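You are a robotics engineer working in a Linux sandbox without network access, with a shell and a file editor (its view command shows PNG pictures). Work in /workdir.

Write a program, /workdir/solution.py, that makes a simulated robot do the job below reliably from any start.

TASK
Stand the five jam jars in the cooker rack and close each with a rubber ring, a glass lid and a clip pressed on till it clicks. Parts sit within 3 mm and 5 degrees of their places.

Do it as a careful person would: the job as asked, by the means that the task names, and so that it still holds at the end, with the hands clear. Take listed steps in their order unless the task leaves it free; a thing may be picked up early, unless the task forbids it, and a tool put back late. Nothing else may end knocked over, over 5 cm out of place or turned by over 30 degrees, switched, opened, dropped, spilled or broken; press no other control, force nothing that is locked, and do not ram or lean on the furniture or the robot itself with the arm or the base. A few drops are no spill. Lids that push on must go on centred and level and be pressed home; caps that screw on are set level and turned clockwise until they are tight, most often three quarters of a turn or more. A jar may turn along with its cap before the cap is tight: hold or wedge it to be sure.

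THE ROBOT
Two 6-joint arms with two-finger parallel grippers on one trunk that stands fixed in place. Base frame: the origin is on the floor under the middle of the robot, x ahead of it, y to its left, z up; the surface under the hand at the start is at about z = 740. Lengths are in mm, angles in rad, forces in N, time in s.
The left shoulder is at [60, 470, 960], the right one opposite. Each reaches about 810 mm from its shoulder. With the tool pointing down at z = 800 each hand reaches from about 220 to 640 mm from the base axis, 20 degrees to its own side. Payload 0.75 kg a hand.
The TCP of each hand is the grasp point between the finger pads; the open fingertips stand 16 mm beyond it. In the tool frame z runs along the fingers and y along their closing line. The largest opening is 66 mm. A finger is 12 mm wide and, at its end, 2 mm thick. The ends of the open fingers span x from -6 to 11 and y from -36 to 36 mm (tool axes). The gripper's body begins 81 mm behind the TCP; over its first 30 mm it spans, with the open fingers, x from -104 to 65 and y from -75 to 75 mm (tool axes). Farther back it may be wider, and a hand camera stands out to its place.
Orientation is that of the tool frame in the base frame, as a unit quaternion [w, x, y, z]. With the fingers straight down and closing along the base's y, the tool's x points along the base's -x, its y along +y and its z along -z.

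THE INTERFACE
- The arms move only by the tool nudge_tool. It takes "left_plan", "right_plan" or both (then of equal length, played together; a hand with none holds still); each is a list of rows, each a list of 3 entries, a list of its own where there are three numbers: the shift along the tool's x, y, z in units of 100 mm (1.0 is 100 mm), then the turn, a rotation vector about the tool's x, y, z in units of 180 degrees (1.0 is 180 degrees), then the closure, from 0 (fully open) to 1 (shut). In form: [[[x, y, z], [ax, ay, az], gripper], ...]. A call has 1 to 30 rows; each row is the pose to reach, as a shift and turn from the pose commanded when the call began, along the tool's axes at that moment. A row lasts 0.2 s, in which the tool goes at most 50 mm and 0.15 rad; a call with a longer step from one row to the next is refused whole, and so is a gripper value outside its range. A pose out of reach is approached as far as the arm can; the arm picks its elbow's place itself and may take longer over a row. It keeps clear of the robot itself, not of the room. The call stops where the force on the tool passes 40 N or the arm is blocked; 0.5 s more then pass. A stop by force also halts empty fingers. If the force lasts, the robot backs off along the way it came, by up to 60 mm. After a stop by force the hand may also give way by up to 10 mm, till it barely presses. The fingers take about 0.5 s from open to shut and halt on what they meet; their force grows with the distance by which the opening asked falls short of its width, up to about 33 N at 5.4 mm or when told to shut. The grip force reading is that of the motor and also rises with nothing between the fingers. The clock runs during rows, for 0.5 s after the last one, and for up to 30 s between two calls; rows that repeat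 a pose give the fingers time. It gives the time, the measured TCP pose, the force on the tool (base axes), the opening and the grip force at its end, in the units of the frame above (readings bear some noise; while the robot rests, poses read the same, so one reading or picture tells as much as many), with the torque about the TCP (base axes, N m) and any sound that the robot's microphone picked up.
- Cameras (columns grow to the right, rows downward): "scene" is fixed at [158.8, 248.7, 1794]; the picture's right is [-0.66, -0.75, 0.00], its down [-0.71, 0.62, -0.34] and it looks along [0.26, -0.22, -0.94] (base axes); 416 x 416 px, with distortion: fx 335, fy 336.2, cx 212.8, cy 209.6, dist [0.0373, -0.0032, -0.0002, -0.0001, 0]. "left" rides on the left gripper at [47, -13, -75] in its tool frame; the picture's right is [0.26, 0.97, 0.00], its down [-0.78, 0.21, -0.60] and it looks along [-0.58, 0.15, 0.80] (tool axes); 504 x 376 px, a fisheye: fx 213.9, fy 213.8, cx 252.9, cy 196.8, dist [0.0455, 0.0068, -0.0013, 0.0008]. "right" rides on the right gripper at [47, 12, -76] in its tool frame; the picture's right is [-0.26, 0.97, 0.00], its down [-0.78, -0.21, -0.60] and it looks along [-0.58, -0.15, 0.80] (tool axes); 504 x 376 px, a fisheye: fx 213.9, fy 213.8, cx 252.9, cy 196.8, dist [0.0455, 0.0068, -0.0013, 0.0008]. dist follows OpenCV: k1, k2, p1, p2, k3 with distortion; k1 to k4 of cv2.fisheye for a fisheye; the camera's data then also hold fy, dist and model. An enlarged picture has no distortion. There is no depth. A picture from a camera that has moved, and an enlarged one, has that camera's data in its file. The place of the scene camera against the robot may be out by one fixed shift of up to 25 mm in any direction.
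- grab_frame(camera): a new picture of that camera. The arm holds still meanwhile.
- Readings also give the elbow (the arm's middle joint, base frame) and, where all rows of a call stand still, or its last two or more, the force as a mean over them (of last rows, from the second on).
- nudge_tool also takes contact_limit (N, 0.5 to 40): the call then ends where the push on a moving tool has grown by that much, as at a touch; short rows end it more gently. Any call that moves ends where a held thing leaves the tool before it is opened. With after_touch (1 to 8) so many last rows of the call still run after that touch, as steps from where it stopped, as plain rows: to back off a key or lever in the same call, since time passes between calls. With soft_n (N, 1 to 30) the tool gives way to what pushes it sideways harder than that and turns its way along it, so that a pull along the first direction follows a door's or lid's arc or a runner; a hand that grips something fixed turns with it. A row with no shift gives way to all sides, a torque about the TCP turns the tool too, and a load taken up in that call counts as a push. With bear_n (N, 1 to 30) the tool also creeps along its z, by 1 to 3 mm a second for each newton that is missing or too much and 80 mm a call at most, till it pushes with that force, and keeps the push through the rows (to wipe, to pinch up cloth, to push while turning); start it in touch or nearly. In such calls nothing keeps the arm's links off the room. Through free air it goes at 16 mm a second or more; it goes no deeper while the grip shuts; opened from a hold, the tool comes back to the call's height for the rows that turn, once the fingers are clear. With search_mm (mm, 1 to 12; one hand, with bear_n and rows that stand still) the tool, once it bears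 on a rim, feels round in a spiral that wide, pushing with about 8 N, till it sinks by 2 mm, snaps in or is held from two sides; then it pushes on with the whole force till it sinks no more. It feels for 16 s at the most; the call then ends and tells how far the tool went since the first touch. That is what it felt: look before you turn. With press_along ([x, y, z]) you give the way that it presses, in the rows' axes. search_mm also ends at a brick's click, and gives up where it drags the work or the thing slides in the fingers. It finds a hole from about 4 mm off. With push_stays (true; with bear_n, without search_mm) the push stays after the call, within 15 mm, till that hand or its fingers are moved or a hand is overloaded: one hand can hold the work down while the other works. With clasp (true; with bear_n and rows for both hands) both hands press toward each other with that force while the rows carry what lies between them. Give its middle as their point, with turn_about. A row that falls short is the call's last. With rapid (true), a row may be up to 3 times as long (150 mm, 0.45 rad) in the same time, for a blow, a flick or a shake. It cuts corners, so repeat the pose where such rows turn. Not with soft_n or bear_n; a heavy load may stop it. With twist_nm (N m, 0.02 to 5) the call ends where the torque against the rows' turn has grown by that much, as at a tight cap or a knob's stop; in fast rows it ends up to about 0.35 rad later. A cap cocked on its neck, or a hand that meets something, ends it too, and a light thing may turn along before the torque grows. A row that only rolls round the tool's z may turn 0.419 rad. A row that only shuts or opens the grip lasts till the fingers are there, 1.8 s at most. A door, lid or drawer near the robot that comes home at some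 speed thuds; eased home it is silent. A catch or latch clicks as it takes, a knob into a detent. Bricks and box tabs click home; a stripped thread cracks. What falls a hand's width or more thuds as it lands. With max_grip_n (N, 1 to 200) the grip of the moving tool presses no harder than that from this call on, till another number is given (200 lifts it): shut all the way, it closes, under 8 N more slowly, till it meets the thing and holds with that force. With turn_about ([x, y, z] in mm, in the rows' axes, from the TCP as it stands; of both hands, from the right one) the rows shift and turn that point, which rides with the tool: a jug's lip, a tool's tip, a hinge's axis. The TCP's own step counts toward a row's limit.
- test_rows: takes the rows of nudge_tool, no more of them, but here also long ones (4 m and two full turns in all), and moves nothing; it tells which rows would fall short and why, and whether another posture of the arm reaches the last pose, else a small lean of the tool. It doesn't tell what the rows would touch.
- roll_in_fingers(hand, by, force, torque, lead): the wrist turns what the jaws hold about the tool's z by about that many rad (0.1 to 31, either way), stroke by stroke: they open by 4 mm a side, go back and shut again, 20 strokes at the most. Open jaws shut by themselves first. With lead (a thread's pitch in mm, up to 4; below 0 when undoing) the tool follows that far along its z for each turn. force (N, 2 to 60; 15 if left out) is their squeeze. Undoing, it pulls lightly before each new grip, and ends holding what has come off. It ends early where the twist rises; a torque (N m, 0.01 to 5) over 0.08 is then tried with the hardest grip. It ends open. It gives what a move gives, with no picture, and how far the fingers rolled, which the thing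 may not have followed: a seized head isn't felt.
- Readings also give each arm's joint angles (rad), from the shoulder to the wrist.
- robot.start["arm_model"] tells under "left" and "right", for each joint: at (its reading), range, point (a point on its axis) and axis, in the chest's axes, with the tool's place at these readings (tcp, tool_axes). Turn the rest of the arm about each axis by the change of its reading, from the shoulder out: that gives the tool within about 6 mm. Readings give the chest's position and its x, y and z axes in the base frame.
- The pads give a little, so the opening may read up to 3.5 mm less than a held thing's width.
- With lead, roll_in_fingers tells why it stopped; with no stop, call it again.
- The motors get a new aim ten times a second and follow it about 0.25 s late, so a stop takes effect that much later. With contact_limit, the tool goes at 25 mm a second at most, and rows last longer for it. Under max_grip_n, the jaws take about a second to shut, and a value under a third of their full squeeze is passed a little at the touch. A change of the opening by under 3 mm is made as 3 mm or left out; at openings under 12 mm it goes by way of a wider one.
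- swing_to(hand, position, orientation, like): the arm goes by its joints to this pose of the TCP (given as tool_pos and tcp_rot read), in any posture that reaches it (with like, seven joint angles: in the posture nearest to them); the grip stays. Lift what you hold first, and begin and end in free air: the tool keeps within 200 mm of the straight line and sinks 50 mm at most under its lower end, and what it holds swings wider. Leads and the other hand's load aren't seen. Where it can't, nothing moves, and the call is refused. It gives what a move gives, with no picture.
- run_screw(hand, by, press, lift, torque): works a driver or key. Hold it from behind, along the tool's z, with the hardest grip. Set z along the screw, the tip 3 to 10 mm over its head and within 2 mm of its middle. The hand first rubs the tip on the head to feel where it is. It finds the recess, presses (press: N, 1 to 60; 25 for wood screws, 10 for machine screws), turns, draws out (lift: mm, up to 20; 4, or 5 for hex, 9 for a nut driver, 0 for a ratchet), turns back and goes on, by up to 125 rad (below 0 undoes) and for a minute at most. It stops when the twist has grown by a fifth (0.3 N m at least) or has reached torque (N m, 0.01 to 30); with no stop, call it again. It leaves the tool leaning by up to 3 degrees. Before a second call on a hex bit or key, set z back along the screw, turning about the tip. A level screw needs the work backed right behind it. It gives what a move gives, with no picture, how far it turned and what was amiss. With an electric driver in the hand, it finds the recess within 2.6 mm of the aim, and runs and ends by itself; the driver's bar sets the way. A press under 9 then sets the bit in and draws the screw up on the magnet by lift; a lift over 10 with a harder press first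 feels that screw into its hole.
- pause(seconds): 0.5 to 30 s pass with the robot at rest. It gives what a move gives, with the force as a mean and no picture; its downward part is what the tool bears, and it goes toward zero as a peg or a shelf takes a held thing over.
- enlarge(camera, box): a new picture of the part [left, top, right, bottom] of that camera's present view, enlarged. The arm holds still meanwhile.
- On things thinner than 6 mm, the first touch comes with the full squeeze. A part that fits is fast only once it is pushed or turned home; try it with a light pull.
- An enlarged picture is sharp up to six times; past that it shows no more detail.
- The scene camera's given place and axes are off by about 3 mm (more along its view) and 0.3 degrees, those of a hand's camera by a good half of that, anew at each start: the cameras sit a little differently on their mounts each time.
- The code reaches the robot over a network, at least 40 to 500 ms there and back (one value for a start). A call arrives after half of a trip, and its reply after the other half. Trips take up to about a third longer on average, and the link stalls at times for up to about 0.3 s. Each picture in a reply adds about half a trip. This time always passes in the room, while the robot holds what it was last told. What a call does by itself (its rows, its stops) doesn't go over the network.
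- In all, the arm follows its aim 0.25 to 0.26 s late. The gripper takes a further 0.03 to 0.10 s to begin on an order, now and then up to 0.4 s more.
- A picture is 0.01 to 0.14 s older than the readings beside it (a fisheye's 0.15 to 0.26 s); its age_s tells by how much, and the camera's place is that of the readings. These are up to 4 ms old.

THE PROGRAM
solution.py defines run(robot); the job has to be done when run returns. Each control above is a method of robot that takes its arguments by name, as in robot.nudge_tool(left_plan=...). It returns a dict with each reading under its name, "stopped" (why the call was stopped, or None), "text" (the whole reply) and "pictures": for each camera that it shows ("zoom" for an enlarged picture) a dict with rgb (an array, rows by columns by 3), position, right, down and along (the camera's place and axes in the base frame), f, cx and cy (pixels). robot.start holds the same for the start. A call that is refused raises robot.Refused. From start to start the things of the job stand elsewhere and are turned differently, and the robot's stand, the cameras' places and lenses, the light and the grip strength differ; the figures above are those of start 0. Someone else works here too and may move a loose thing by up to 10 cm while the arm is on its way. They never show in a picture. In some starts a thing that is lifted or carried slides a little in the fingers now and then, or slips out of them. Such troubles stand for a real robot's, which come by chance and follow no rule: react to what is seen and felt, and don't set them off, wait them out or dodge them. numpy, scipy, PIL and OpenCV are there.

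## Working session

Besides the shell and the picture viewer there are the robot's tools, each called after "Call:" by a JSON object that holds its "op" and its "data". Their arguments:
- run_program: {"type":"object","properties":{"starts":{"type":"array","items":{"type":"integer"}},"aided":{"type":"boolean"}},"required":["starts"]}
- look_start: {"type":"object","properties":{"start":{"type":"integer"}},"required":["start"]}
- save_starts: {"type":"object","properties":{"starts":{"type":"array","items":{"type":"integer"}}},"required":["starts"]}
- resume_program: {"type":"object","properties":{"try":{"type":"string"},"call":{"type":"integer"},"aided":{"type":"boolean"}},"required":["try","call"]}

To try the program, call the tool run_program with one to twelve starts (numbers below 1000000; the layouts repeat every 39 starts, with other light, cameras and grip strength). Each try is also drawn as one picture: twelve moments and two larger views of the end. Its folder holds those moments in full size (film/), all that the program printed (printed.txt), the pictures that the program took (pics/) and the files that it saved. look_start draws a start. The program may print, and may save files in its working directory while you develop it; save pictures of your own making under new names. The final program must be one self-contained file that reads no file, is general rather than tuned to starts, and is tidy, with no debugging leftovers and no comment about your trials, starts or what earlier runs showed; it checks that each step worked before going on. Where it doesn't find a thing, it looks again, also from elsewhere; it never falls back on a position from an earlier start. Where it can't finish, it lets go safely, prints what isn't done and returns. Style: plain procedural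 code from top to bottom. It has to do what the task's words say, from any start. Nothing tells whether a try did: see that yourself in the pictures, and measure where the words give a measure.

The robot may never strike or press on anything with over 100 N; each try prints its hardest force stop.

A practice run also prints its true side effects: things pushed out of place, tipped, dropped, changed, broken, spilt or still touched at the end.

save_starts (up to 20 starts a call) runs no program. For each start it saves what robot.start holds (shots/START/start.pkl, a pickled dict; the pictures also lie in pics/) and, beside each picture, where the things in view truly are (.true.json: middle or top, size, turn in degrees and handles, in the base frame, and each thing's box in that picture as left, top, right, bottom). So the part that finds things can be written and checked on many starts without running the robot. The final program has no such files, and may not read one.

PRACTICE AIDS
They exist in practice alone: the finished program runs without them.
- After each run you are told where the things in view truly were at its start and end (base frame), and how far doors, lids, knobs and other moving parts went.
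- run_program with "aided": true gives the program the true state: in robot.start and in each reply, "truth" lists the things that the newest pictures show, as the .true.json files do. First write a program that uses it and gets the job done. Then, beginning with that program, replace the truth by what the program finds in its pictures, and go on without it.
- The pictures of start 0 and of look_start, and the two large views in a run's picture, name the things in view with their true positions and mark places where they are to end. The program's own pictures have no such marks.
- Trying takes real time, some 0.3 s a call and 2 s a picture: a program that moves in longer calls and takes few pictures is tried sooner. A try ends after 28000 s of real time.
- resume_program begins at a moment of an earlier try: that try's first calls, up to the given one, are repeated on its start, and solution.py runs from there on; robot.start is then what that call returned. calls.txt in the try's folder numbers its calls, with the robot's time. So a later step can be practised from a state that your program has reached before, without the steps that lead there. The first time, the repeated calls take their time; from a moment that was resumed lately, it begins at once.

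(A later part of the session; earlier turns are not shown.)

```bash
cd /workdir && cat src/f_job.py
```

```text
# ---------------------------------------------------------------- taking and putting

UNDER = {"jar": "socket", "ring": "jar", "lid": "ring", "clip": "lid"}
ENTRY = {"jar": 19, "ring": 20, "lid": 8, "clip": 29}
STIFFNESS = np.array([330, 330, 330, 100, 140, 40])
PADS = FINGERTIP.mean(0) - 4 * UP, np.eye(3)
SLIDES = [np.array([x, 0, z, 0, pitch, 0]) for x in (0, -4, 4) for z in (0, 5) for pitch in (0, -0.25, 0.25)]
TAB_TAPER = 0.4
TAB_GAP = 12.6 + TAB_TAPER * (27.1 - TAB_HOLD)


def angle_between(a, b):
    return np.linalg.norm(turn_vector(a[1] @ b[1].T))


def in_hand(view, move, held):
    """A held part's pose in the tool frame as the picture shows it, or None; it may have slid or swung between the pads.

    The fingers hide most of a ring, but their opening tells where on its tapered tab they are; it levels itself on the jar.
    """
    kind, hand = move["kind"], move["hand"]
    if kind == "ring":
        held = composed(held, (np.array([(ARM[hand]["gap"] - move["grip"]) / TAB_TAPER, 0, 0]), np.eye(3)))
        move["grip"] = ARM[hand]["gap"]
    tool, between, fits = tool_of(view, hand), composed(inverted(PADS), held), []
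    points, along = solid_outline(kind, placed(inverted(composed(tool, held)), view["place"]))
    outline, pads = (placed(between, points), along @ between[1].T), composed(tool, PADS)
    for slide in SLIDES[:1] if kind == "ring" else SLIDES:
        spread = [2, 1.5, 0.5, 0.02, 0.02, 0.04] if kind == "ring" else [2.5, 2, 2.5, 0.02, 0.12 if fits else 0.03, 0.04]
        pose, quality = fit_outline(view, outline, moved(pads, slide), spread)
        fits.append((quality - 0.008 * np.linalg.norm(pose[0] - pads[0]) - 0.1 * angle_between(pose, pads) - 0.04 * bool(fits), pose))
    score, pose = max(fits, key=lambda fit: fit[0])
    note(view, "held" if pose is fits[0][1] else "HELD WIDE", kind, composed(pose, between), score, composed(tool, held))  #dev
    if score < 0.3:
        return held if kind == "ring" else None
    return composed(inverted(tool), composed(pose, between))


def is_gripping(move):
    low, high = move["hold"]["widths"]
    return low < ARM[move["hand"]]["gap"] < high


def rise(robot, hand, height):
    return true_pose(hand)[0][2] > OVERHEAD - 30 or follow(robot, hand, [raised(true_pose(hand), height)], 8)


def ease_off(robot, hand):
    """Take the command back to where the hand is, so that it no longer bears on anything."""
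    arm = ARM[hand]
    rest = tool_at(hand, arm["q"] + lag_for(hand, arm["q"], 0))
    send(robot, hand, [blend(arm["sent"], rest, part) for part in (0.35, 0.7, 1, 1)])


def let_go(robot, move):
    """Open the fingers, lift them clear and open them all the way."""
    hand = move["hand"]
    set_gap(robot, hand, move["hold"]["gap"])
    ARM[hand]["load"] = np.zeros((0, 3))
    rise(robot, hand, hover_over(true_pose(hand)))
    if move["hold"]["gap"] < 66:
        set_gap(robot, hand, 66)


def shut_on(robot, move, goal):
    """Shut the fingers at a pose: gently at first, and no harder on a ring's rim or stand, which a squeeze would shoot away."""
    hand = move["hand"]
    if apart(true_pose(hand)[0], goal[0]) > 2.5:
        follow(robot, hand, [goal], 4, touching=True)
    if ARM[hand]["force"][2] > 15:
        ease_off(robot, hand)
    set_gap(robot, hand, 0, max_grip_n=4)
    say("gentle", ARM[hand]["gap"])  #dev
    if move["kind"] != "ring" or ARM[hand]["gap"] < 17:
        set_gap(robot, hand, 0, max_grip_n=200)


def take(robot, move):
    """Shut the fingers on a part; gives its pose in the tool frame, or None with the hand open and clear."""
    hand, kind, part, hold = move["hand"], move["kind"], move["part"], move["hold"]
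    planned = tool_for(turned_round(part["pose"], move["turn"]), hold)
    if not (make_way_for(robot, hand) and travel(robot, hand, raised(planned, hover_over(planned)), joints_to_reach(hand, planned))):
        return None
    forget(part)
    pose = sight(robot, hand, kind, part["pose"])
    if pose is None:
        return None
    part.update(pose=pose, quality=2.0, seated=move["stack"] is not None and kind != "clip" and is_seated(kind, pose, move["end"]))
    PARTS.append(part)
    goal = tool_for(turned_round(pose, move["turn"]), hold)
    if part["seated"] or apart(goal[0], planned[0]) > 10 or angle_between(goal, planned) > 0.25:
        return None
    if hold["gap"] < 66:
        set_gap(robot, hand, hold["gap"])
    entry = np.clip(pose[0][2] + min(HEIGHT[kind], FLANGE) + 3 - lowest_tip(goal), 7, 22)
    if lower(robot, hand, goal, entry, FINGERTIP.mean(0)) or (hold["pinch"] is not None and np.linalg.norm(true_pose(hand)[0] - goal[0]) < 9):
        shut_on(robot, move, goal)
        farther_out = (placed(true_pose(hand), PADS[0]) - placed(goal, PADS[0])) @ pose[1][:, 0]
        move["grip"] = ARM[hand]["gap"] if is_grounded(pose) else TAB_GAP - TAB_TAPER * farther_out
        forget(part)
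        say("grip", kind, ARM[hand]["gap"], "miss", true_pose(hand)[0] - goal[0], "F", ARM[hand]["force"], move["grip"])  #dev
        if is_gripping(move):
            return composed(inverted(true_pose(hand)), pose)
    say("NOT GRIPPED", true_pose(hand)[0] - goal[0], "F", ARM[hand]["force"])  #dev
    FAILED_GRIPS.append(goal)
    let_go(robot, move)
    return None


def has_snapped():
    return any("snap" in sound or "click" in sound for sound in HEARD)


def press(robot, hand, point):
    """Push straight down through a point of the tool, harder and harder till something snaps; then ease off."""
    arm = ARM[hand]
    heights = composed(tool_at(hand, arm["q"][:, None] + 1e-4 * np.eye(6, 7), arm["faults"]), (point, np.eye(3)))[0][:, 2]
    torques = (heights[6] - heights[:6]) / 0.1
    start = joints_for(hand, arm["sent"], arm["q"])
    p0 = true_pose(hand)  #dev
    for force in range(6, 48, 4):
        if has_snapped() or send(robot, hand, [tool_at(hand, start + force * torques / STIFFNESS)] * 3)["stopped"]:
            break
        if has_snapped() or force > 40: say("press", force, "F", arm["force"], "moved", placed(true_pose(hand), point) - placed(p0, point), np.degrees(angle_between(p0, true_pose(hand))), HEARD)  #dev
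    ease_off(robot, hand)
    return has_snapped()


def come_over(robot, move, goal, height):
    """Carry the held part to this height over a pose of the tool; False if it is no longer in the fingers as it was taken."""
    hand = move["hand"]
    return is_gripping(move) and travel(robot, hand, raised(goal, height), joints_to_reach(hand, goal)) and is_gripping(move)


def fit_on(robot, move, held):
    """Bring a held part down on its stack, and press a clip home; gives the part's pose there, or None.

    Where it will not go on, or the part that it needs does not show under it, that part is in doubt.
    """
    hand, kind, stack, end = move["hand"], move["kind"], move["stack"], move["end"]
    below = at_height(stack["place"], SEAT[UNDER[kind]]), np.eye(3)
    unproven = kind != "jar" and UNDER[kind] not in stack["reopened"]
    for _ in range(3):
        if not come_over(robot, move, composed(end, inverted(held)), ENTRY[kind] + 27):
            return None
        points = placed(composed(true_pose(hand), held), outline_of(kind)[0])
        view = look(robot, hand, np.vstack([points, placed(below, outline_of(UNDER[kind])[0])]), 20)
        held, before = in_hand(view, move, held), held
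        seen, quality = fit_outline(view, outline_of(UNDER[kind]), below, [4, 4, 1.5 * (kind in ("lid", "clip")), 0, 0, 0])
        note(view, "under", UNDER[kind], seen, quality, below)  #dev
        if unproven and (rubber_share(view, seen) < 0.2 if kind == "lid" else kind == "clip" and not has_colour(view, "lid", seen)):
            say("GONE")  #dev
            break
        if held is None or quality < 0.3:
            return None
        if angle_between(held, before) > 0.1:
            costs = seat_costs(kind, stack, [dict(move["hold"], pose=inverted(held))])[list(SIDE).index(hand), 0, 0]
            if costs.min() == np.inf:
                return None
            end = tuple(part[costs.argmin()] for part in seat_of(kind, stack))
            continue
        there = end[0] + seen[0] - below[0], end[1]
        goal = raised(composed(there, inverted(held)), 1.5 if kind == "ring" else -1.0)
        point = placed(held, [-15, 0, 7] if kind == "clip" else 0 * UP)
        HEARD.clear()
        down = lower(robot, hand, goal, ENTRY[kind], point)
        say("down", down, "miss", placed(true_pose(hand), point) - placed(goal, point), "F", ARM[hand]["force"], ARM[hand]["gap"])  #dev
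        if down and (kind != "clip" or press(robot, hand, point)):
            return there
        move["part"]["misfits"] += 1
        rise(robot, hand, 32)
    if unproven:
        reopen(stack, seated=False)
    return None


def set_down(robot, move, goal):
    """Lower a held part to where it can rest; one that has slid down or hangs in a pinch gets there earlier."""
    hand = move["hand"]
    if not travel(robot, hand, raised(goal, HOVER), joints_to_reach(hand, goal)):
        return False
    lower(robot, hand, goal, 12, FINGERTIP.mean(0))
    return ARM[hand]["gap"] > 0.4 and (move["hold"]["pinch"] is not None or true_pose(hand)[0][2] < goal[0][2] + 20)


def clip_in_place(robot, hand, end):
    """Whether a picture shows a clip astride the lid as planned."""
    view = look(robot, hand, placed(end, outline_of("clip")[0]), 35)
    pose, quality = fit_part(view, "clip", end, [3, 3, 3, 0.1, 0.1, 0.1])
    note(view, "left", "clip", pose, quality, end)  #dev
    return quality > 0.65 and np.linalg.norm(pose[0] - end[0]) < 6


def is_seated(kind, pose, end):
    return abs(pose[0][2] - end[0][2]) < 2.5 and apart(pose[0], end[0]) < (6 if kind == "jar" else 3.5) and pose[1][2, 2] > np.cos(0.07)


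def carry_out(robot, move):
    """Make one move and look at the result; False if it did not work. A part that will not go on is put back."""
    hand, kind, part, stack = move["hand"], move["kind"], move["part"], move["stack"]
    TAG[0] = kind  #dev
    say("MOVE", kind, hand, round(np.degrees(np.arcsin(-move["hold"]["pose"][1][2, 0]))), round(move["hold"]["gap"]), move["cost"], move["part"]["pose"][0], "->", move["end"][0], "seat" if stack else "relay")  #dev
    held = take(robot, move)
    if held is None:
        return False
    taken_at, end = true_pose(hand), None
    ARM[hand]["load"] = placed(held, circle(0 * UP, 34, 8))
    rise(robot, hand, 32)
    if stack:
        end = fit_on(robot, move, held)
    elif is_gripping(move) and set_down(robot, move, tool_for(turned_round(move["end"], move["turn"]), move["hold"])):
        end = move["end"]
    worked = end is not None
    if not worked: say("PUT FAILED", ARM[hand]["gap"])  #dev
    if not worked and ARM[hand]["gap"] > 0.4 and set_down(robot, move, taken_at):
        end = part["pose"]
    let_go(robot, move)
    if end is None:
        return False
    snapped = worked and kind == "clip" and stack is not None
    if snapped:
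        pose = end if clip_in_place(robot, hand, end) else None
    else:
        pose = sight(robot, hand, kind, end)
    if pose is not None:
        seated = snapped or (worked and kind != "clip" and is_seated(kind, pose, end))
        if worked:
            part["misfits"] = part["misfits"] + (not seated) if stack else 0
        remember(kind, pose, 2.0, seated, part["misfits"])
    return worked and pose is not None


# ---------------------------------------------------------------- the job

MOST_TRIES = 9


def get_bearings(robot):
    """Find the rack and learn on it how both arms and their fingers differ from their readings."""
    park(robot, "right")
    park(robot, "left")
    first = find_rack(robot)
    if first is None:
        return False
    for hand in sorted(SIDE, key=lambda hand: hand != first):
        calibrated = calibrate(robot, hand)
        park(robot, hand)
        say("calibrated", hand, len(ARM[hand]["located"]))  #dev
        if not calibrated:
            return False
        ARM[hand]["balance"] = white_balance(ARM[hand]["views"])
        measure_fingers(robot, hand)
    find_handles(ARM["left"]["views"] + ARM["right"]["views"])
    STACKS[:] = [dict(place=place, done=0, tab=0.0, tries=0, reopened=[]) for place in on_rack(SOCKETS)]
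    return True


def search(robot, kinds, near):
    """Go over the table from new vantages, the nearest first, for as long as a part of these kinds is missing."""
    for shift, swivel in ((80, 0.5), (0, 0.0), (-60, -0.5)):
        survey(robot, sorted(patches(shift), key=lambda centre: apart(centre, near) // 200), swivel, kinds)


def map_table(robot):
    """Look over the whole table, and note afresh where the card, the board and the rings on it are."""
    TAG[0] = "survey"  #dev
    MAP["bare"][:] = False
    PARTS[:] = [part for part in PARTS if not is_on_the_board(part)]
    survey(robot, patches())
    map_large_things()
    drop_false_parts()
    say("missing", [missing(kind) for kind in KINDS], RACK)  #dev
    search(robot, KINDS, RACK["centre"])
    map_large_things()


def look_into_rack(robot, kind):
    """See whether the rack has shifted, and whether a missing part is on a stack or between them; glass shows only from close by."""
    view = look_over(robot, RACK["centre"])
    if view is None:
        return
    follow_rack(view)
    if kind == "ring" and missing(kind) > 0:
        note_stray_ring(robot, view, RACK["centre"])
    for stack in STACKS:
        if kind != "clip" and missing(kind) > 0 and stack["done"] == KINDS.index(kind) and not parts_at(stack):
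            seat = at_height(stack["place"], SEAT[kind]), np.eye(3)
            pose = locate(view, kind, seat)
            if pose is not None and pose[0][2] > SEAT[kind] - 4 and not is_upset(kind, pose):
                remember(kind, pose, 1.0, is_seated(kind, pose, seat))
    for swivel in (0.0, 0.9, -0.9) if kind in ("lid", "clip") else ():
        view = look_over(robot, RACK["centre"], swivel, distance=230) if missing(kind) > 0 else None
        for _, near in spot(vivid(view), kind, RACK["centre"], PLATE_RADIUS) if view else ():
            pose = sight(robot, view["hand"], kind, near) if missing(kind) > 0 and not is_known(view, kind, near) else None
            if pose is not None:
                remember(kind, pose, 1.0)


def look_again(robot, kind, places):
    """After a move has failed: look at these places and the rack, and then farther afield for a part that is lost."""
    TAG[0] = "again"  #dev
    places = [at_height(place, TABLE) for place in places]
    survey(robot, places[:1] + [place for place in places if apart(place, places[0]) > 100], 0.0, [kind])
    look_into_rack(robot, kind)
    search(robot, [kind], places[-1])


def seek_afresh(robot, kind, parts, place):
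    for part in parts:
        forget(part)
    look_again(robot, kind, [part["pose"][0] for part in parts] or [place])


def attempt(robot, move):
    if not carry_out(robot, move):
        look_again(robot, move["kind"], [move["part"]["pose"][0], true_pose(move["hand"])[0]])


def is_wrong_way_up(part):
    """A lid on its back looks much as it should, but will not go on."""
    return part["misfits"] >= 3 if part["kind"] == "lid" else is_upset(part["kind"], part["pose"])


def next_move(parts, stack, directly=True):
    """A move that rights one of the parts or, if there is none or it keeps failing, one that brings a part toward a stack."""
    upright = [part for part in parts if not is_wrong_way_up(part)]
    move = plan_move(upright, stack, directly) if upright else None
    if move is not None and stack["tries"] > 3:
        return move
    return next(filter(None, (plan_righting(part, stack["tries"]) for part in parts if is_wrong_way_up(part))), move)


def count_seated(stack):
    """Enter in a stack the next part, if it was seen to sit there."""
    kind = KINDS[stack["done"]]
    for part in parts_at(stack):
        if part["seated"] and part["kind"] == kind:
            forget(part)
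            stack.update(done=stack["done"] + 1, tries=0, place=at_height(part["pose"][0], PLATE) if kind != "clip" else stack["place"])
            if kind == "ring":
                stack["tab"] = heading(part["pose"][1][:, 0])
            return True
    return False


def loose(kind, stack=None):
    """The parts of a kind that are on a stack or, with no stack given, low in the rack."""
    if stack:
        return [part for part in PARTS if part["kind"] == kind and np.linalg.norm(part["pose"][0] - at_height(stack["place"], SEAT[kind])) < 20]
    return [part for part in PARTS if part["kind"] == kind and is_sunk(part["pose"][0]) and not part["seated"]]


def move_out(robot, kind, stack, source=None, limit=GRAZING):
    """Lay aside the loose parts of a kind, if that costs less than the limit; False if one stays."""
    for _ in range(3):
        move = next_move(loose(kind, source), stack, directly=False)
        if move is not None and move["cost"] < limit:
            attempt(robot, move)
    return not loose(kind, source)


def hindrance(stack, part):
    """How much stands between the hand and a part once this stack is gone, and how far off the stack is."""
    others = np.array([row for row in obstacles(middle_of(part)) if apart(row, stack["place"]) > 10])
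    return min(pick_costs(part, others).min(), GRAZING) + apart(stack["place"], middle_of(part)) / 20


def take_down(robot, stack):
    """Lay the parts of a stack aside, from the top; False if one of them stays."""
    count_seated(stack)
    for kind in KINDS[stack["done"] - 1::-1]:
        reopen(stack, seated=True)
        if not move_out(robot, kind, stack, stack):
            return False
    return True


def dig_out(robot, kind):
    """Get a part out from between the stacks by taking them down, one after another, till it can be reached."""
    barred = []
    while sunk := loose(kind):
        standing = [k for k, stack in enumerate(STACKS) if 0 < stack["done"] < len(KINDS) and len(stack["reopened"]) < 9 and k not in barred
                    and all(part["seated"] or is_sunk(part["pose"][0]) for part in parts_at(stack))]
        if not standing:
            move_out(robot, kind, STACKS[0], limit=np.inf)
            return
        k = min(standing, key=lambda k: hindrance(STACKS[k], sunk[0]))
        say("DIG", kind, sunk[0]["pose"][0], STACKS[k])  #dev
        if not take_down(robot, STACKS[k]):
            count_seated(STACKS[k])
            barred.append(k)
            continue
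        barred.clear()
        if sunk[0]["pose"][1][2, 2] < 0.9:
            seek_afresh(robot, kind, sunk, RACK["centre"])
        move_out(robot, kind, STACKS[k])


def work_on(robot, stack):
    """Take one step toward the next part of a stack; one that lies astray in the rack is used first."""
    if count_seated(stack):
        return
    kind = KINDS[stack["done"]]
    stack["tries"] += 1
    if board_has_moved():
        say("BOARD MOVED")  #dev
        return map_table(robot)
    parts = [part for part in parts_at(stack) if part["kind"] == kind] or [part for part in PARTS if part["kind"] == kind]
    strays = [part for part in parts if not part["seated"] and apart(part["pose"][0], RACK["centre"]) < PLATE_RADIUS + 10]
    move = next_move(strays, stack)
    if loose(kind) and stack["tries"] < 5 and (move is None or move["cost"] > GRAZING or stack["tries"] == 4):
        stack["tries"] = 4
        return dig_out(robot, kind)
    move = move or next_move(parts, stack)
    if move is not None:
        return attempt(robot, move)
    say("NO MOVE", kind, [part["pose"][0] for part in parts])  #dev
    seek_afresh(robot, kind, parts, stack["place"])
    stack["tries"] += MOST_TRIES // 2 if any(part["kind"] == kind for part in PARTS) else MOST_TRIES


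def precedence(stack):
    """All jars, then all rings, lids and clips; each time first the stack that the others would be in the way of."""
    return stack["done"], (1, -1, -1, 0)[stack["done"]] * stack["place"][1] - stack["place"][0]


def fill_rack(robot):
    """Clear the rack's surroundings, then build the stacks; one that was given up gets a second round at the end."""
    for part in PARTS[:]:
        move = plan_move([part], STACKS[0], directly=False) if in_the_racks_lee(part) else None
        if move is not None:
            attempt(robot, move)
    for _ in range(2):
        while unfinished := [stack for stack in STACKS if stack["done"] < len(KINDS) and stack["tries"] < MOST_TRIES]:
            if len({stack["done"] for stack in STACKS}) == 1 and not any(stack["tries"] for stack in STACKS): keep()  #dev
            work_on(robot, min(unfinished, key=precedence))
        for stack in STACKS:
            stack["tries"] = 0


def run(robot):
    set_up_arms(robot)
    if get_bearings(robot):
        map_table(robot)
        keep()  #dev
        fill_rack(robot)
    else:
        print("Not done: the cooker rack could not be found and measured, so nothing was moved.")
    for hand in SIDE:
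        park(robot, hand)
    for stack in STACKS:
        if stack["done"] < len(KINDS):
            print("Not done: the place near x %.0f, y %.0f lacks its %s." % (*stack["place"][:2], ", ".join(KINDS[stack["done"]:])))
```

```bash
cd /workdir && cat src/d_world.py src/b_rack.py
```

```text
# ---------------------------------------------------------------- what lies where

KINDS = ("jar", "ring", "lid", "clip")
SEAT = {"socket": PLATE, "jar": PLATE, "ring": PLATE + FLANGE, "lid": PLATE + FLANGE + 2, "clip": PLATE + FLANGE + 13.4}
STACK_TOP = (SOCKET_TOP, PLATE + 66, PLATE + 66, PLATE + 73, PLATE + 76)
ARCH_TOP = PLATE + 87
RING_STAND = TABLE + 20.0
OVERHEAD = 895.0
CELL = 5.0
CELLS = plan_grid(np.array([550.0, 100.0, TABLE]), 800, CELL)
NOWHERE = np.zeros(CELLS.shape[:2], bool)
MAP = {"bare": NOWHERE.copy(), "board": NOWHERE, "height": 0.0 * NOWHERE, "room": 0.0 * NOWHERE, "stands": []}
PARTS = []
STACKS = []


def cell_of(points):
    return tuple(np.moveaxis(np.clip(np.round((points - CELLS[0, 0])[..., :2] / CELL).astype(int), 0, len(CELLS) - 1), -1, 0))


def is_on_the_board(part):
    return part["kind"] == "ring" and abs(part["pose"][0][2] - RING_STAND) < 6 and apart(part["pose"][0], RACK["centre"]) > PLATE_RADIUS + 15


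def map_large_things():
    """Give a height to what hides much of the table: the rings' board is low, the card behind the rack rises steeply."""
    solid = cv2.morphologyEx(np.uint8(~MAP["bare"]), cv2.MORPH_OPEN, cv2.getStructuringElement(cv2.MORPH_ELLIPSE, (15, 15)))
    labels = cv2.connectedComponents(solid)[1]
    MAP["stands"] = [part["pose"][0] for part in PARTS if is_on_the_board(part)] or MAP["stands"]
    from_stands = np.min([apart(CELLS, place) for place in MAP["stands"]], 0, initial=np.inf)
    board = (solid > 0) & ((from_stands < 120) | MAP["board"]) & np.isin(labels, [labels[cell_of(place)] for place in MAP["stands"]])
    ahead = CELLS - RACK["centre"]
    card = (solid > 0) & ~board & (ahead[..., 0] > 125) & (abs(ahead[..., 1]) < 380)
    rise = np.minimum(3 * CELL * cv2.distanceTransform(solid, cv2.DIST_L2, 5), 260)
    MAP["height"] = np.maximum(cv2.dilate(card * (TABLE + rise), np.ones((5, 5))), board * (TABLE + 10))
    MAP["room"] = CELL * cv2.distanceTransform(1 - solid, cv2.DIST_L2, 5)
    MAP["board"] = board


def board_has_moved():
    return (MAP["bare"] & (cv2.erode(np.uint8(MAP["board"]), np.ones((3, 3))) > 0)).sum() > 10


def middle_of(part):
    return placed(part["pose"], MIDDLE[part["kind"]])


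def remember(kind, pose, quality, seated=False, misfits=0):
    """Note a part, how surely it was seen, whether it sits in its place, and how often it would not go on."""
    PARTS.append(dict(kind=kind, pose=pose, quality=quality, seated=seated, misfits=misfits))


def forget(part):
    PARTS[:] = [other for other in PARTS if other is not part]


def known(kind):
    """The poses of all parts of a kind that have been noted or are in a stack."""
    return ([part["pose"] for part in PARTS if part["kind"] == kind]
            + [(at_height(stack["place"], SEAT[kind]), rot_z(stack["tab"])) for stack in STACKS if stack["done"] > KINDS.index(kind)])


def is_known(view, kind, pose, within=15):
    """Whether a sighting lies in line with a part that is known already."""
    ray = (pose[0] - view["place"]) / np.linalg.norm(pose[0] - view["place"])
    return any(np.linalg.norm(np.cross(other[0] - pose[0], ray)) < within for other in known(kind))


def parts_at(stack):
    return [part for part in PARTS if apart(part["pose"][0], stack["place"]) < 35]


def reopen(stack, seated):
    """Count the top part of a stack as loose again."""
    kind = KINDS[stack["done"] - 1]
    stack.update(done=stack["done"] - 1, tries=0, reopened=stack["reopened"] + [kind])
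    remember(kind, (at_height(stack["place"], SEAT[kind]), rot_z(stack["tab"])), 2.0, seated)


def rack_cylinders(done):
    """Upright cylinders round the rack's handles and its stacks with so many parts each, as rows of x, y, radius and top."""
    rows = [(*place[:2], 15, PLATE + 35) for place in on_rack(HANDLES)]
    rows += [(*stack["place"][:2], 29.5, STACK_TOP[count]) for stack, count in zip(STACKS, done)]
    return rows + [(*stack["place"][:2], 18, ARCH_TOP) for stack, count in zip(STACKS, done) if count == len(KINDS)]


def obstacles(without=None):
    """Cylinders round all that stands on the rack and the table, without those at a given place."""
    rows = rack_cylinders([stack["done"] for stack in STACKS]) + [(*place[:2], 27, RING_STAND + 3) for place in MAP["stands"]]
    for part in PARTS:
        points = placed(part["pose"], outline_of(part["kind"], 12)[0])
        rows.append((*middle_of(part)[:2], apart(points, middle_of(part)).max(), points[:, 2].max()))
    return np.array([row for row in np.array(rows) if without is None or apart(row, without) > 10])


def ground_under(points):
    return np.maximum(MAP["height"][cell_of(points)], np.where(apart(points, RACK["centre"]) < PLATE_RADIUS + 3, PLATE, TABLE))


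def is_grounded(pose):
    return pose[0][2] < ground_under(pose[0]) + 5


def hand_points(gap):
    """Points on the fingers and on the gripper's body, in the tool frame."""
    rail = [(x, y, -81) for x in (-25, 25) for y in np.linspace(-75, 75, 7)]
    camera = [(x, y, z) for x, z in ((45, -75), (65, -75), (65, -111), (55, -150)) for y in (-38, -13, 13, 38)]
    block = [(x, y, z) for x, z in ((-55, -81), (-80, -81), (-104, -81), (-104, -111), (-55, -150)) for y in (-30, 0, 30)]
    return np.vstack([finger_points(gap), rail, camera, block])


def clearance(poses, points, cylinders):
    """For each of many tool poses, the least distance of the tool's points from the things on the table.

    An empty socket is hollow, and an overlap with low things counts for little, as the fingertips just come to rest on them.
    """
    world = poses[0][:, None] + points @ undone(poses[1])
    ground, height = ground_under(world), world[..., 2]
    least = height - ground + 25 * ((ground < RING_STAND) & (height > ground - 3))
    for cylinder in cylinders[apart(cylinders[:, None], poses[0]).min(1) < 220]:
        beside = apart(world, cylinder) - cylinder[2]
        least = np.minimum(least, np.maximum(abs(beside + 2) - 2 if cylinder[3] == SOCKET_TOP else beside, height - cylinder[3]))
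    return np.where((least < 0) & (height > TABLE - 3) & (height < RING_STAND + 5), least / 8, least).min(1)


def overhead(hand, pose):
    """The pose lifted over all that stands on the table, and drawn in a little where the arm is stretched."""
    rise = np.maximum(OVERHEAD - pose[0][..., 2:], 0)
    outward = (pose[0] - HAND * pose[1][..., 2] - shoulder(hand)) * [1, 1, 0]
    reach = np.linalg.norm(outward, axis=-1, keepdims=True)
    return pose[0] + rise * (UP - np.clip((reach - 540) / 300, 0, 0.15) * outward / reach), pose[1]


def travel(robot, hand, goal, like=None):
    """Rise, swing over everything and come down to a pose; False if the move was stopped."""
    arm = ARM[hand]
    if true_pose(hand)[0][2] < OVERHEAD - 15 and not follow(robot, hand, [overhead(hand, true_pose(hand))], 20):
        return False
    end = joints_to_reach(hand, overhead(hand, goal), joints_to_reach(hand, goal) if like is None else like)
    points = np.vstack([hand_points(66), arm["load"]])
    for rise in np.arange(0, 0.65, 0.1):
        middle = (arm["q"] + end) / 2 + rise * np.array([0, -1, 0.5, 0, 0, 0])
        path = np.vstack([np.linspace(arm["q"], middle, 12), np.linspace(middle, end, 12)])
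        room = clearance(tool_at(hand, path.T, arm["faults"]), points, obstacles())
        if room.min() > min(40, room[0] - 3, room[-1] - 3):
            break
    if (rise > 0 and not swing(robot, hand, middle)) or not swing(robot, hand, end):
        return False
    return goal[0][2] > OVERHEAD or follow(robot, hand, [goal], 20)


def park(robot, hand):
    pose = np.array([260.0, -560.0 * SIDE[hand], 1010.0]), aim(-0.3 * SIDE[hand], 0.1)
    for _ in range(2):
        if not ARM[hand]["parked"]:
            ARM[hand]["parked"] = travel(robot, hand, pose) if STACKS else swing(robot, hand, joints_to_reach(hand, pose))
    return ARM[hand]["parked"]


def make_way_for(robot, hand):
    return park(robot, "left" if hand == "right" else "right")


def look_over(robot, centre, swivel=0.0, aside=0.0, distance=330):
    """A picture of a patch of the table from high above, or from a little aside; None where neither hand gets one."""
    for hand in sorted(SIDE, key=lambda hand: apart(centre, shoulder(hand))):
        pose = vantage(hand, centre + aside, distance, swivel, lean=0.15 if centre[0] < 700 else 0.5, high=0.5)
        if pose is not None and pose[0][2] > OVERHEAD - 15 and make_way_for(robot, hand) and travel(robot, hand, pose):
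            return look(robot, hand, circle(centre + 10 * UP, 145))
    return None


def note_parts(view, centre):
    """Add the loose parts that a picture shows; of two sightings at one place the better one counts."""
    for kind, height in (("jar", TABLE), ("lid", TABLE), ("clip", TABLE), ("ring", RING_STAND), ("ring", TABLE)):
        for quality, pose in spot(view, kind, at_height(centre, height), 170, 6):
            if kind == "ring":
                if (height == TABLE) != (is_table(colours_at(view, circle(pose[0], 8))).mean() > 0.5):
                    continue
                pose = tab_turned(view, pose) or pose
            rivals = [other for other in PARTS if apart(middle_of(other), middle_of(dict(kind=kind, pose=pose))) < 45]
            if (quality > (0.7 if kind == "clip" else 0.6) and apart(pose[0], RACK["centre"]) > PLATE_RADIUS + 15
                    and all(quality > other["quality"] for other in rivals) and (rivals or not is_known(view, kind, pose))):
                for rival in rivals:
                    forget(rival)
                remember(kind, pose, quality)


def note_stray_ring(robot, view, centre):
    """Where a picture shows a ring that is not known, look at it from two more sides and note how it lies."""
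    rough, cover = ring_by_colour([view], at_height(centre, TABLE + 45), 160)
    say("stray", cover, rough and rough[0])  #dev
    if cover > 0.3 and MAP["height"][cell_of(rough[0])] < TABLE + 60:
        views = [look_over(robot, at_height(rough[0], TABLE), aside=60 * flat(angle)) for angle in (1.2, -1.2)]
        pose = locate_ring([*filter(None, views), view], (rough[0], np.eye(3)))
        if pose is not None:
            remember("ring", pose, 1.5)


def sight(robot, hand, kind, near):
    """The pose of a part from an enlarged picture, or None if it is not about where it should be."""
    points = [circle(placed(near, MIDDLE[kind]) + side * HEIGHT[kind] / 2 * UP, 52) for side in (-1, 1)]
    return locate(look(robot, hand, np.vstack(points), 2), kind, near)


def note_upset_part(robot, view, centre, kind):
    """Enlarge what looks like a jar or a clip and belongs to nothing known, and note how it lies."""
    for place in blobs(view, kind, centre, 170)[:6]:
        taken = [middle_of(part) for part in PARTS] + [at_height(stack["place"], PLATE + 30) for stack in STACKS if stack["done"]]
        on_table = MAP["height"][cell_of(place)] < TABLE + 60 and (kind == "jar" or apart(place, RACK["centre"]) > PLATE_RADIUS + 12)
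        if missing(kind) > 0 and on_table and all(apart(place, other) > 38 for other in taken):
            pose = sight(robot, view["hand"], kind, (at_height(place, TABLE), np.eye(3)))
            if pose is not None and all(apart(placed(pose, MIDDLE[kind]), other) > 38 for other in taken):
                remember(kind, pose, 1.5)


def missing(kind):
    """How many parts of a kind are neither in the rack nor seen."""
    return len(STACKS) - len(known(kind))


def patches(shift=0.0):
    """Middles of overlapping patches that cover the table, in an order that keeps the way short."""
    return [np.array([x + shift, y + shift, TABLE]) for k, y in enumerate(range(630, -451, -180)) for x in (330, 520, 710)[::1 - k % 2 * 2]]


def survey(robot, centres, swivel=0.0, wanted=()):
    """Look over these patches, or only till no part of the wanted kinds is missing."""
    for centre in centres:
        if wanted and all(missing(kind) <= 0 for kind in wanted):
            break
        view = look_over(robot, centre, swivel)
        if view is not None:
            MAP["bare"] |= is_table(sample(log_colours(view, 1.5), project(view, CELLS))) & (apart(CELLS, centre) < 260)
            for kind in UPSETS:
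                if kind in wanted:
                    note_upset_part(robot, view, centre, kind)
            if "ring" in wanted and missing("ring") > 0:
                note_stray_ring(robot, view, centre)
            note_parts(view, centre)
            if wanted:
                drop_false_parts()


def drop_false_parts():
    """Forget what lies on the card, and the weakest sightings where there are too many."""
    PARTS[:] = sorted((part for part in PARTS if part["quality"] > 1 or MAP["height"][cell_of(part["pose"][0])] < TABLE + 20), key=lambda part: part["quality"])
    for part in PARTS[:]:
        if missing(part["kind"]) < 0:
            forget(part)


def follow_rack(view):
    """Shift the rack and its stacks to where a picture from above shows its holes, if that is elsewhere."""
    match = match_holes(view, RACK["centre"], 150, RACK["yaw"] + np.radians(np.arange(-36, 36, 4)))
    if match is None:
        return
    holes, seen = match[0] - match[0].mean(0), match[1] - match[1].mean(0)
    yaw = np.arctan2(np.cross(holes, seen)[:, 2].sum(), (holes * seen).sum())
    centre = (match[1] - match[0] @ rot_z(yaw).T).mean(0)
    say("rack seen", centre - RACK["centre"], np.degrees(wrap(yaw - RACK["yaw"])))  #dev
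    if apart(centre, RACK["centre"]) + 76 * abs(wrap(yaw - RACK["yaw"])) > 3:
        for stack in STACKS:
            stack.update(place=centre + rot_z(yaw - RACK["yaw"]) @ (stack["place"] - RACK["centre"]), tab=stack["tab"] + yaw - RACK["yaw"])
        RACK.update(centre=centre, yaw=yaw)




# ---------------------------------------------------------------- the rack as a landmark

PLATE = TABLE + 8.0
PLATE_RADIUS = 112.85
SOCKET_TOP = PLATE + 16.0
SOCKETS = np.array([76 * flat(np.pi / 2 + k * 2 * np.pi / 5) for k in range(5)])
HOLES = np.vstack([SOCKETS * 16 / 76, SOCKETS * 34 / 76, -SOCKETS * 34 / 76])
HANDLES = np.array([119 * flat(np.radians(angle)) for angle in (-6.5, -173.5)])
RACK = {}


def on_rack(points):
    return RACK["centre"] + np.asarray(points, float) @ rot_z(RACK["yaw"]).T


def is_sunk(point):
    """Whether a point lies low in the rack, between the jars."""
    return apart(point, RACK["centre"]) < PLATE_RADIUS + 10 and point[2] < PLATE + 50


def match_holes(view, near, within, yaws):
    """Match the rack's holes near a point; gives their model points, where they seem to be, and the rack's yaw."""
    grid = plan_grid(near, within, 0.7)
    plan = cv2.GaussianBlur(np.nan_to_num(sample(view["rgb"].astype(np.float32).min(2), project(view, grid))), (0, 0), 1.5)
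    around = np.min([np.roll(plan, np.round(8 * flat(a)[:2]).astype(int), (0, 1)) for a in np.arange(8) * np.pi / 4], 0)
    depth = np.clip(around - plan, 0, None)
    peaks = np.argwhere((depth == cv2.dilate(depth, np.ones((11, 11)))) & (depth > 12))
    peaks = peaks[np.argsort(-depth[tuple(peaks.T)])[:25]]
    if len(peaks) < 7:
        return None
    spots = grid[tuple(peaks.T)]
    best = 0.0, None, None
    for yaw in yaws:
        for size in (0.9, 0.95, 1, 1.05, 1.1):
            pattern = size * HOLES @ rot_z(yaw).T
            tries = pattern[None, None] + (spots[:, None] - pattern[None, :5])[:, :, None]
            gaps = np.linalg.norm(tries.reshape(-1, 15, 1, 3) - spots, axis=3)
            scores = np.exp(-gaps.min(2) ** 2 / 18).sum(1)
            if scores.max() > best[0]:
                best = scores.max(), gaps[scores.argmax()], yaw
    found = best[1].min(1) < 6
    if found.sum() < 9:
        return None
    return HOLES[found], spots[best[1].argmin(1)[found]], best[2]


def locate_on_rack(view, spread, reaches):
    """Shift the view's camera till the plate's edge and holes fit; also gives how many points of each fit."""
    image = brightness(view)
    points, along, outward = joined([round_outline(RACK["centre"], PLATE_RADIUS, 120)]
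                                    + [round_outline(hole, 2.8, 8, -1) for hole in on_rack(HOLES)])
    change, scale = np.zeros(6), np.r_[[spread] * 3, [spread / 200] * 3]
    for reach in reaches:
        pixels, normals = outline_pixels(shifted(view, change), points, along, outward)
        edges, good = find_edges(image, pixels, normals, reach, 12)
        edges[120:], good[120:] = find_edges(image, pixels[120:], normals[120:], min(reach, 4), 12)

        def misses(change):
            return ((project(shifted(view, change), points) - edges) * normals).sum(1)

        change = least_squares(lambda c: np.r_[misses(c)[good], 0.3 * c / scale], change, loss="cauchy",
                               f_scale=max(0.3, reach / 8), x_scale=scale).x
    fits = good & (abs(misses(change)) < 0.7)
    return shifted(view, change), fits[:120].sum(), fits[120:].sum()


def locate_afresh(view):
    """The true place of a camera that sees the empty rack and may be centimetres off."""
    match = match_holes(view, RACK["centre"], 110, RACK["yaw"] + np.radians([-12, -8, -4, 0, 4, 8, 12]))
    if match is None:
        return None
    change = least_squares(lambda c: np.r_[(project(shifted(view, c), on_rack(match[0])) - project(view, match[1])).ravel(), c[:3] / 8, c[3:] / 0.06],
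                           np.zeros(6), loss="soft_l1", x_scale=[1, 1, 1, .01, .01, .01]).x
    view, on_edge, on_holes = locate_on_rack(shifted(view, change), 30, (14, 7, 3, 2))
    return view if on_edge > 55 and on_holes > 70 else None


def pose_looking_at(hand, point, azimuth, lean, distance, high=0.42, roll=0.0):
    """A tool pose whose camera has the point this far away, high above the picture's middle."""
    axes = aim(azimuth, lean) @ rot_z(roll)
    place, camera_axes = ARM[hand]["mount"]
    ray = axes @ camera_axes @ [0, -np.sin(high), np.cos(high)]
    return point - distance * ray - axes @ place, axes


def vantage(hand, point, distance, swivel=0.0, lean=0.15, high=0.42, roll=0.0):
    """The most upright pose in easy reach from which the hand's camera sees the point, or None."""
    azimuth = heading(point - shoulder(hand)) + swivel
    for lean in np.r_[np.arange(lean, 1.0, 0.09), np.arange(lean, -0.3, -0.09)]:
        pose = pose_looking_at(hand, point, azimuth, lean, distance, high, roll)
        if joint_margin(hand, joints_to_reach(hand, pose)) > 0.05:
            return pose
    return None


def find_rack(robot):
    """Look over the table's middle till the rack's pattern of holes shows."""
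    for hand, x, y in (("left", 480, 0), ("right", 480, 0), ("left", 480, 180), ("right", 480, -180), ("left", 360, 0), ("right", 600, 0)):
        spot = np.array([x, y, PLATE])
        swing(robot, hand, joints_to_reach(hand, vantage(hand, spot, 340, lean=0.3)))
        match = match_holes(look(robot, hand, circle(spot, 190)), spot, 200, np.radians(np.arange(-126, -54, 4)))
        if match is not None:
            RACK.update(centre=(match[1] - match[0] @ rot_z(match[2]).T).mean(0), yaw=match[2])
            return hand
        park(robot, hand)
    return None


def measure_fingers(robot, hand):
    """See where the open fingertips truly are against the camera, and put the TCP there."""
    arm = ARM[hand]
    outlines = [line_outline(np.array([[9, s * 32.85, 16], [-1.35, s * 32.85, 16], [-10.9, s * 35.6, -10]]), 0.8) for s in (-1, 1)]
    view = look(robot, hand, placed(true_pose(hand), joined(outlines)[0]), 20)
    view = dict(seen_from(view, hand, LEVEL), fingers=0 * view["fingers"])
    (shift, _), found = fit_outline(view, joined(outlines), (-arm["faults"][6, :3], np.eye(3)), [3, 3, 4, 0, 0, 0])
    if found > 0.6:
        arm["mount"] = arm["mount"][0] - shift, arm["mount"][1]
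        arm["located"] = [(q, (placed(seen, shift), seen[1])) for q, seen in arm["located"]]
        arm["faults"][6, :3] += shift
    return found > 0.6


def white_balance(views):
    """The gains for red, green and blue that make the rack's plate grey."""
    points = np.vstack([circle(RACK["centre"], radius, 60) for radius in (45, 60, 75, 90, 108)])
    colours = np.vstack([sample(np.float32(view["rgb"]), project(view, points)[None])[0] for view in views])
    colours = colours[(colours.max(1) < 245) & (colours.min(1) > 60)]
    cast = np.median(colours / colours.mean(1, keepdims=True), 0)
    return cast.max() / cast


def calibrate(robot, hand):
    """Look at the rack from many postures, and learn how the arm differs from its readings."""
    arm = ARM[hand]
    for swivel, lean, distance, roll in ((0, 10, 300, 0), (0, 35, 270, 0), (35, 30, 300, 0), (60, 25, 290, 0), (20, 15, 260, 60),
                                         (0, 40, 350, 0), (-35, 30, 300, 0), (-60, 25, 290, 0), (-20, 15, 260, -60), (0, 25, 240, 0)):
        pose = vantage(hand, RACK["centre"], distance, np.radians(swivel), np.radians(lean), roll=np.radians(roll))
        if pose is None or pose[0][2] < TABLE + 125:
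            continue
        swing(robot, hand, joints_to_reach(hand, pose))
        view = locate_afresh(look(robot, hand, circle(RACK["centre"], 115), 25 if arm["rough"] else 8))
        if view is not None:
            arm["located"].append((view["q"], tool_of(view, hand)))
            arm["views"].append(view)
            fit_faults(hand)
    return len(arm["located"]) >= 4


def find_handles(views):
    """Turn the rack's frame by fifths till its handles' posts stand out from what is on both sides of them."""
    fifths = np.arange(5) * 2 * np.pi / 5
    posts = np.array([(114 + 0.3 * z) * flat(heading(handle) + side) + z * UP for handle in HANDLES for side in (-0.1, 0.1) for z in range(8, 28, 3)])
    posts, score = on_rack(posts @ undone(rot_z(fifths))), 0
    for view in views:
        side = 4.5 * np.cross(posts - view["place"], UP) / apart(posts, view["place"])[..., None]
        left, post, right = (sample(log_colours(view), project(view, posts + k * side)) for k in (-1, 0, 1))
        standing_out = np.linalg.norm(post - left, axis=2) + np.linalg.norm(post - right, axis=2) - 2 * np.linalg.norm(left - right, axis=2)
        score += np.clip(np.nan_to_num(standing_out), 0, 0.4).mean(1)
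    RACK["yaw"] += fifths[score.argmax()]
```

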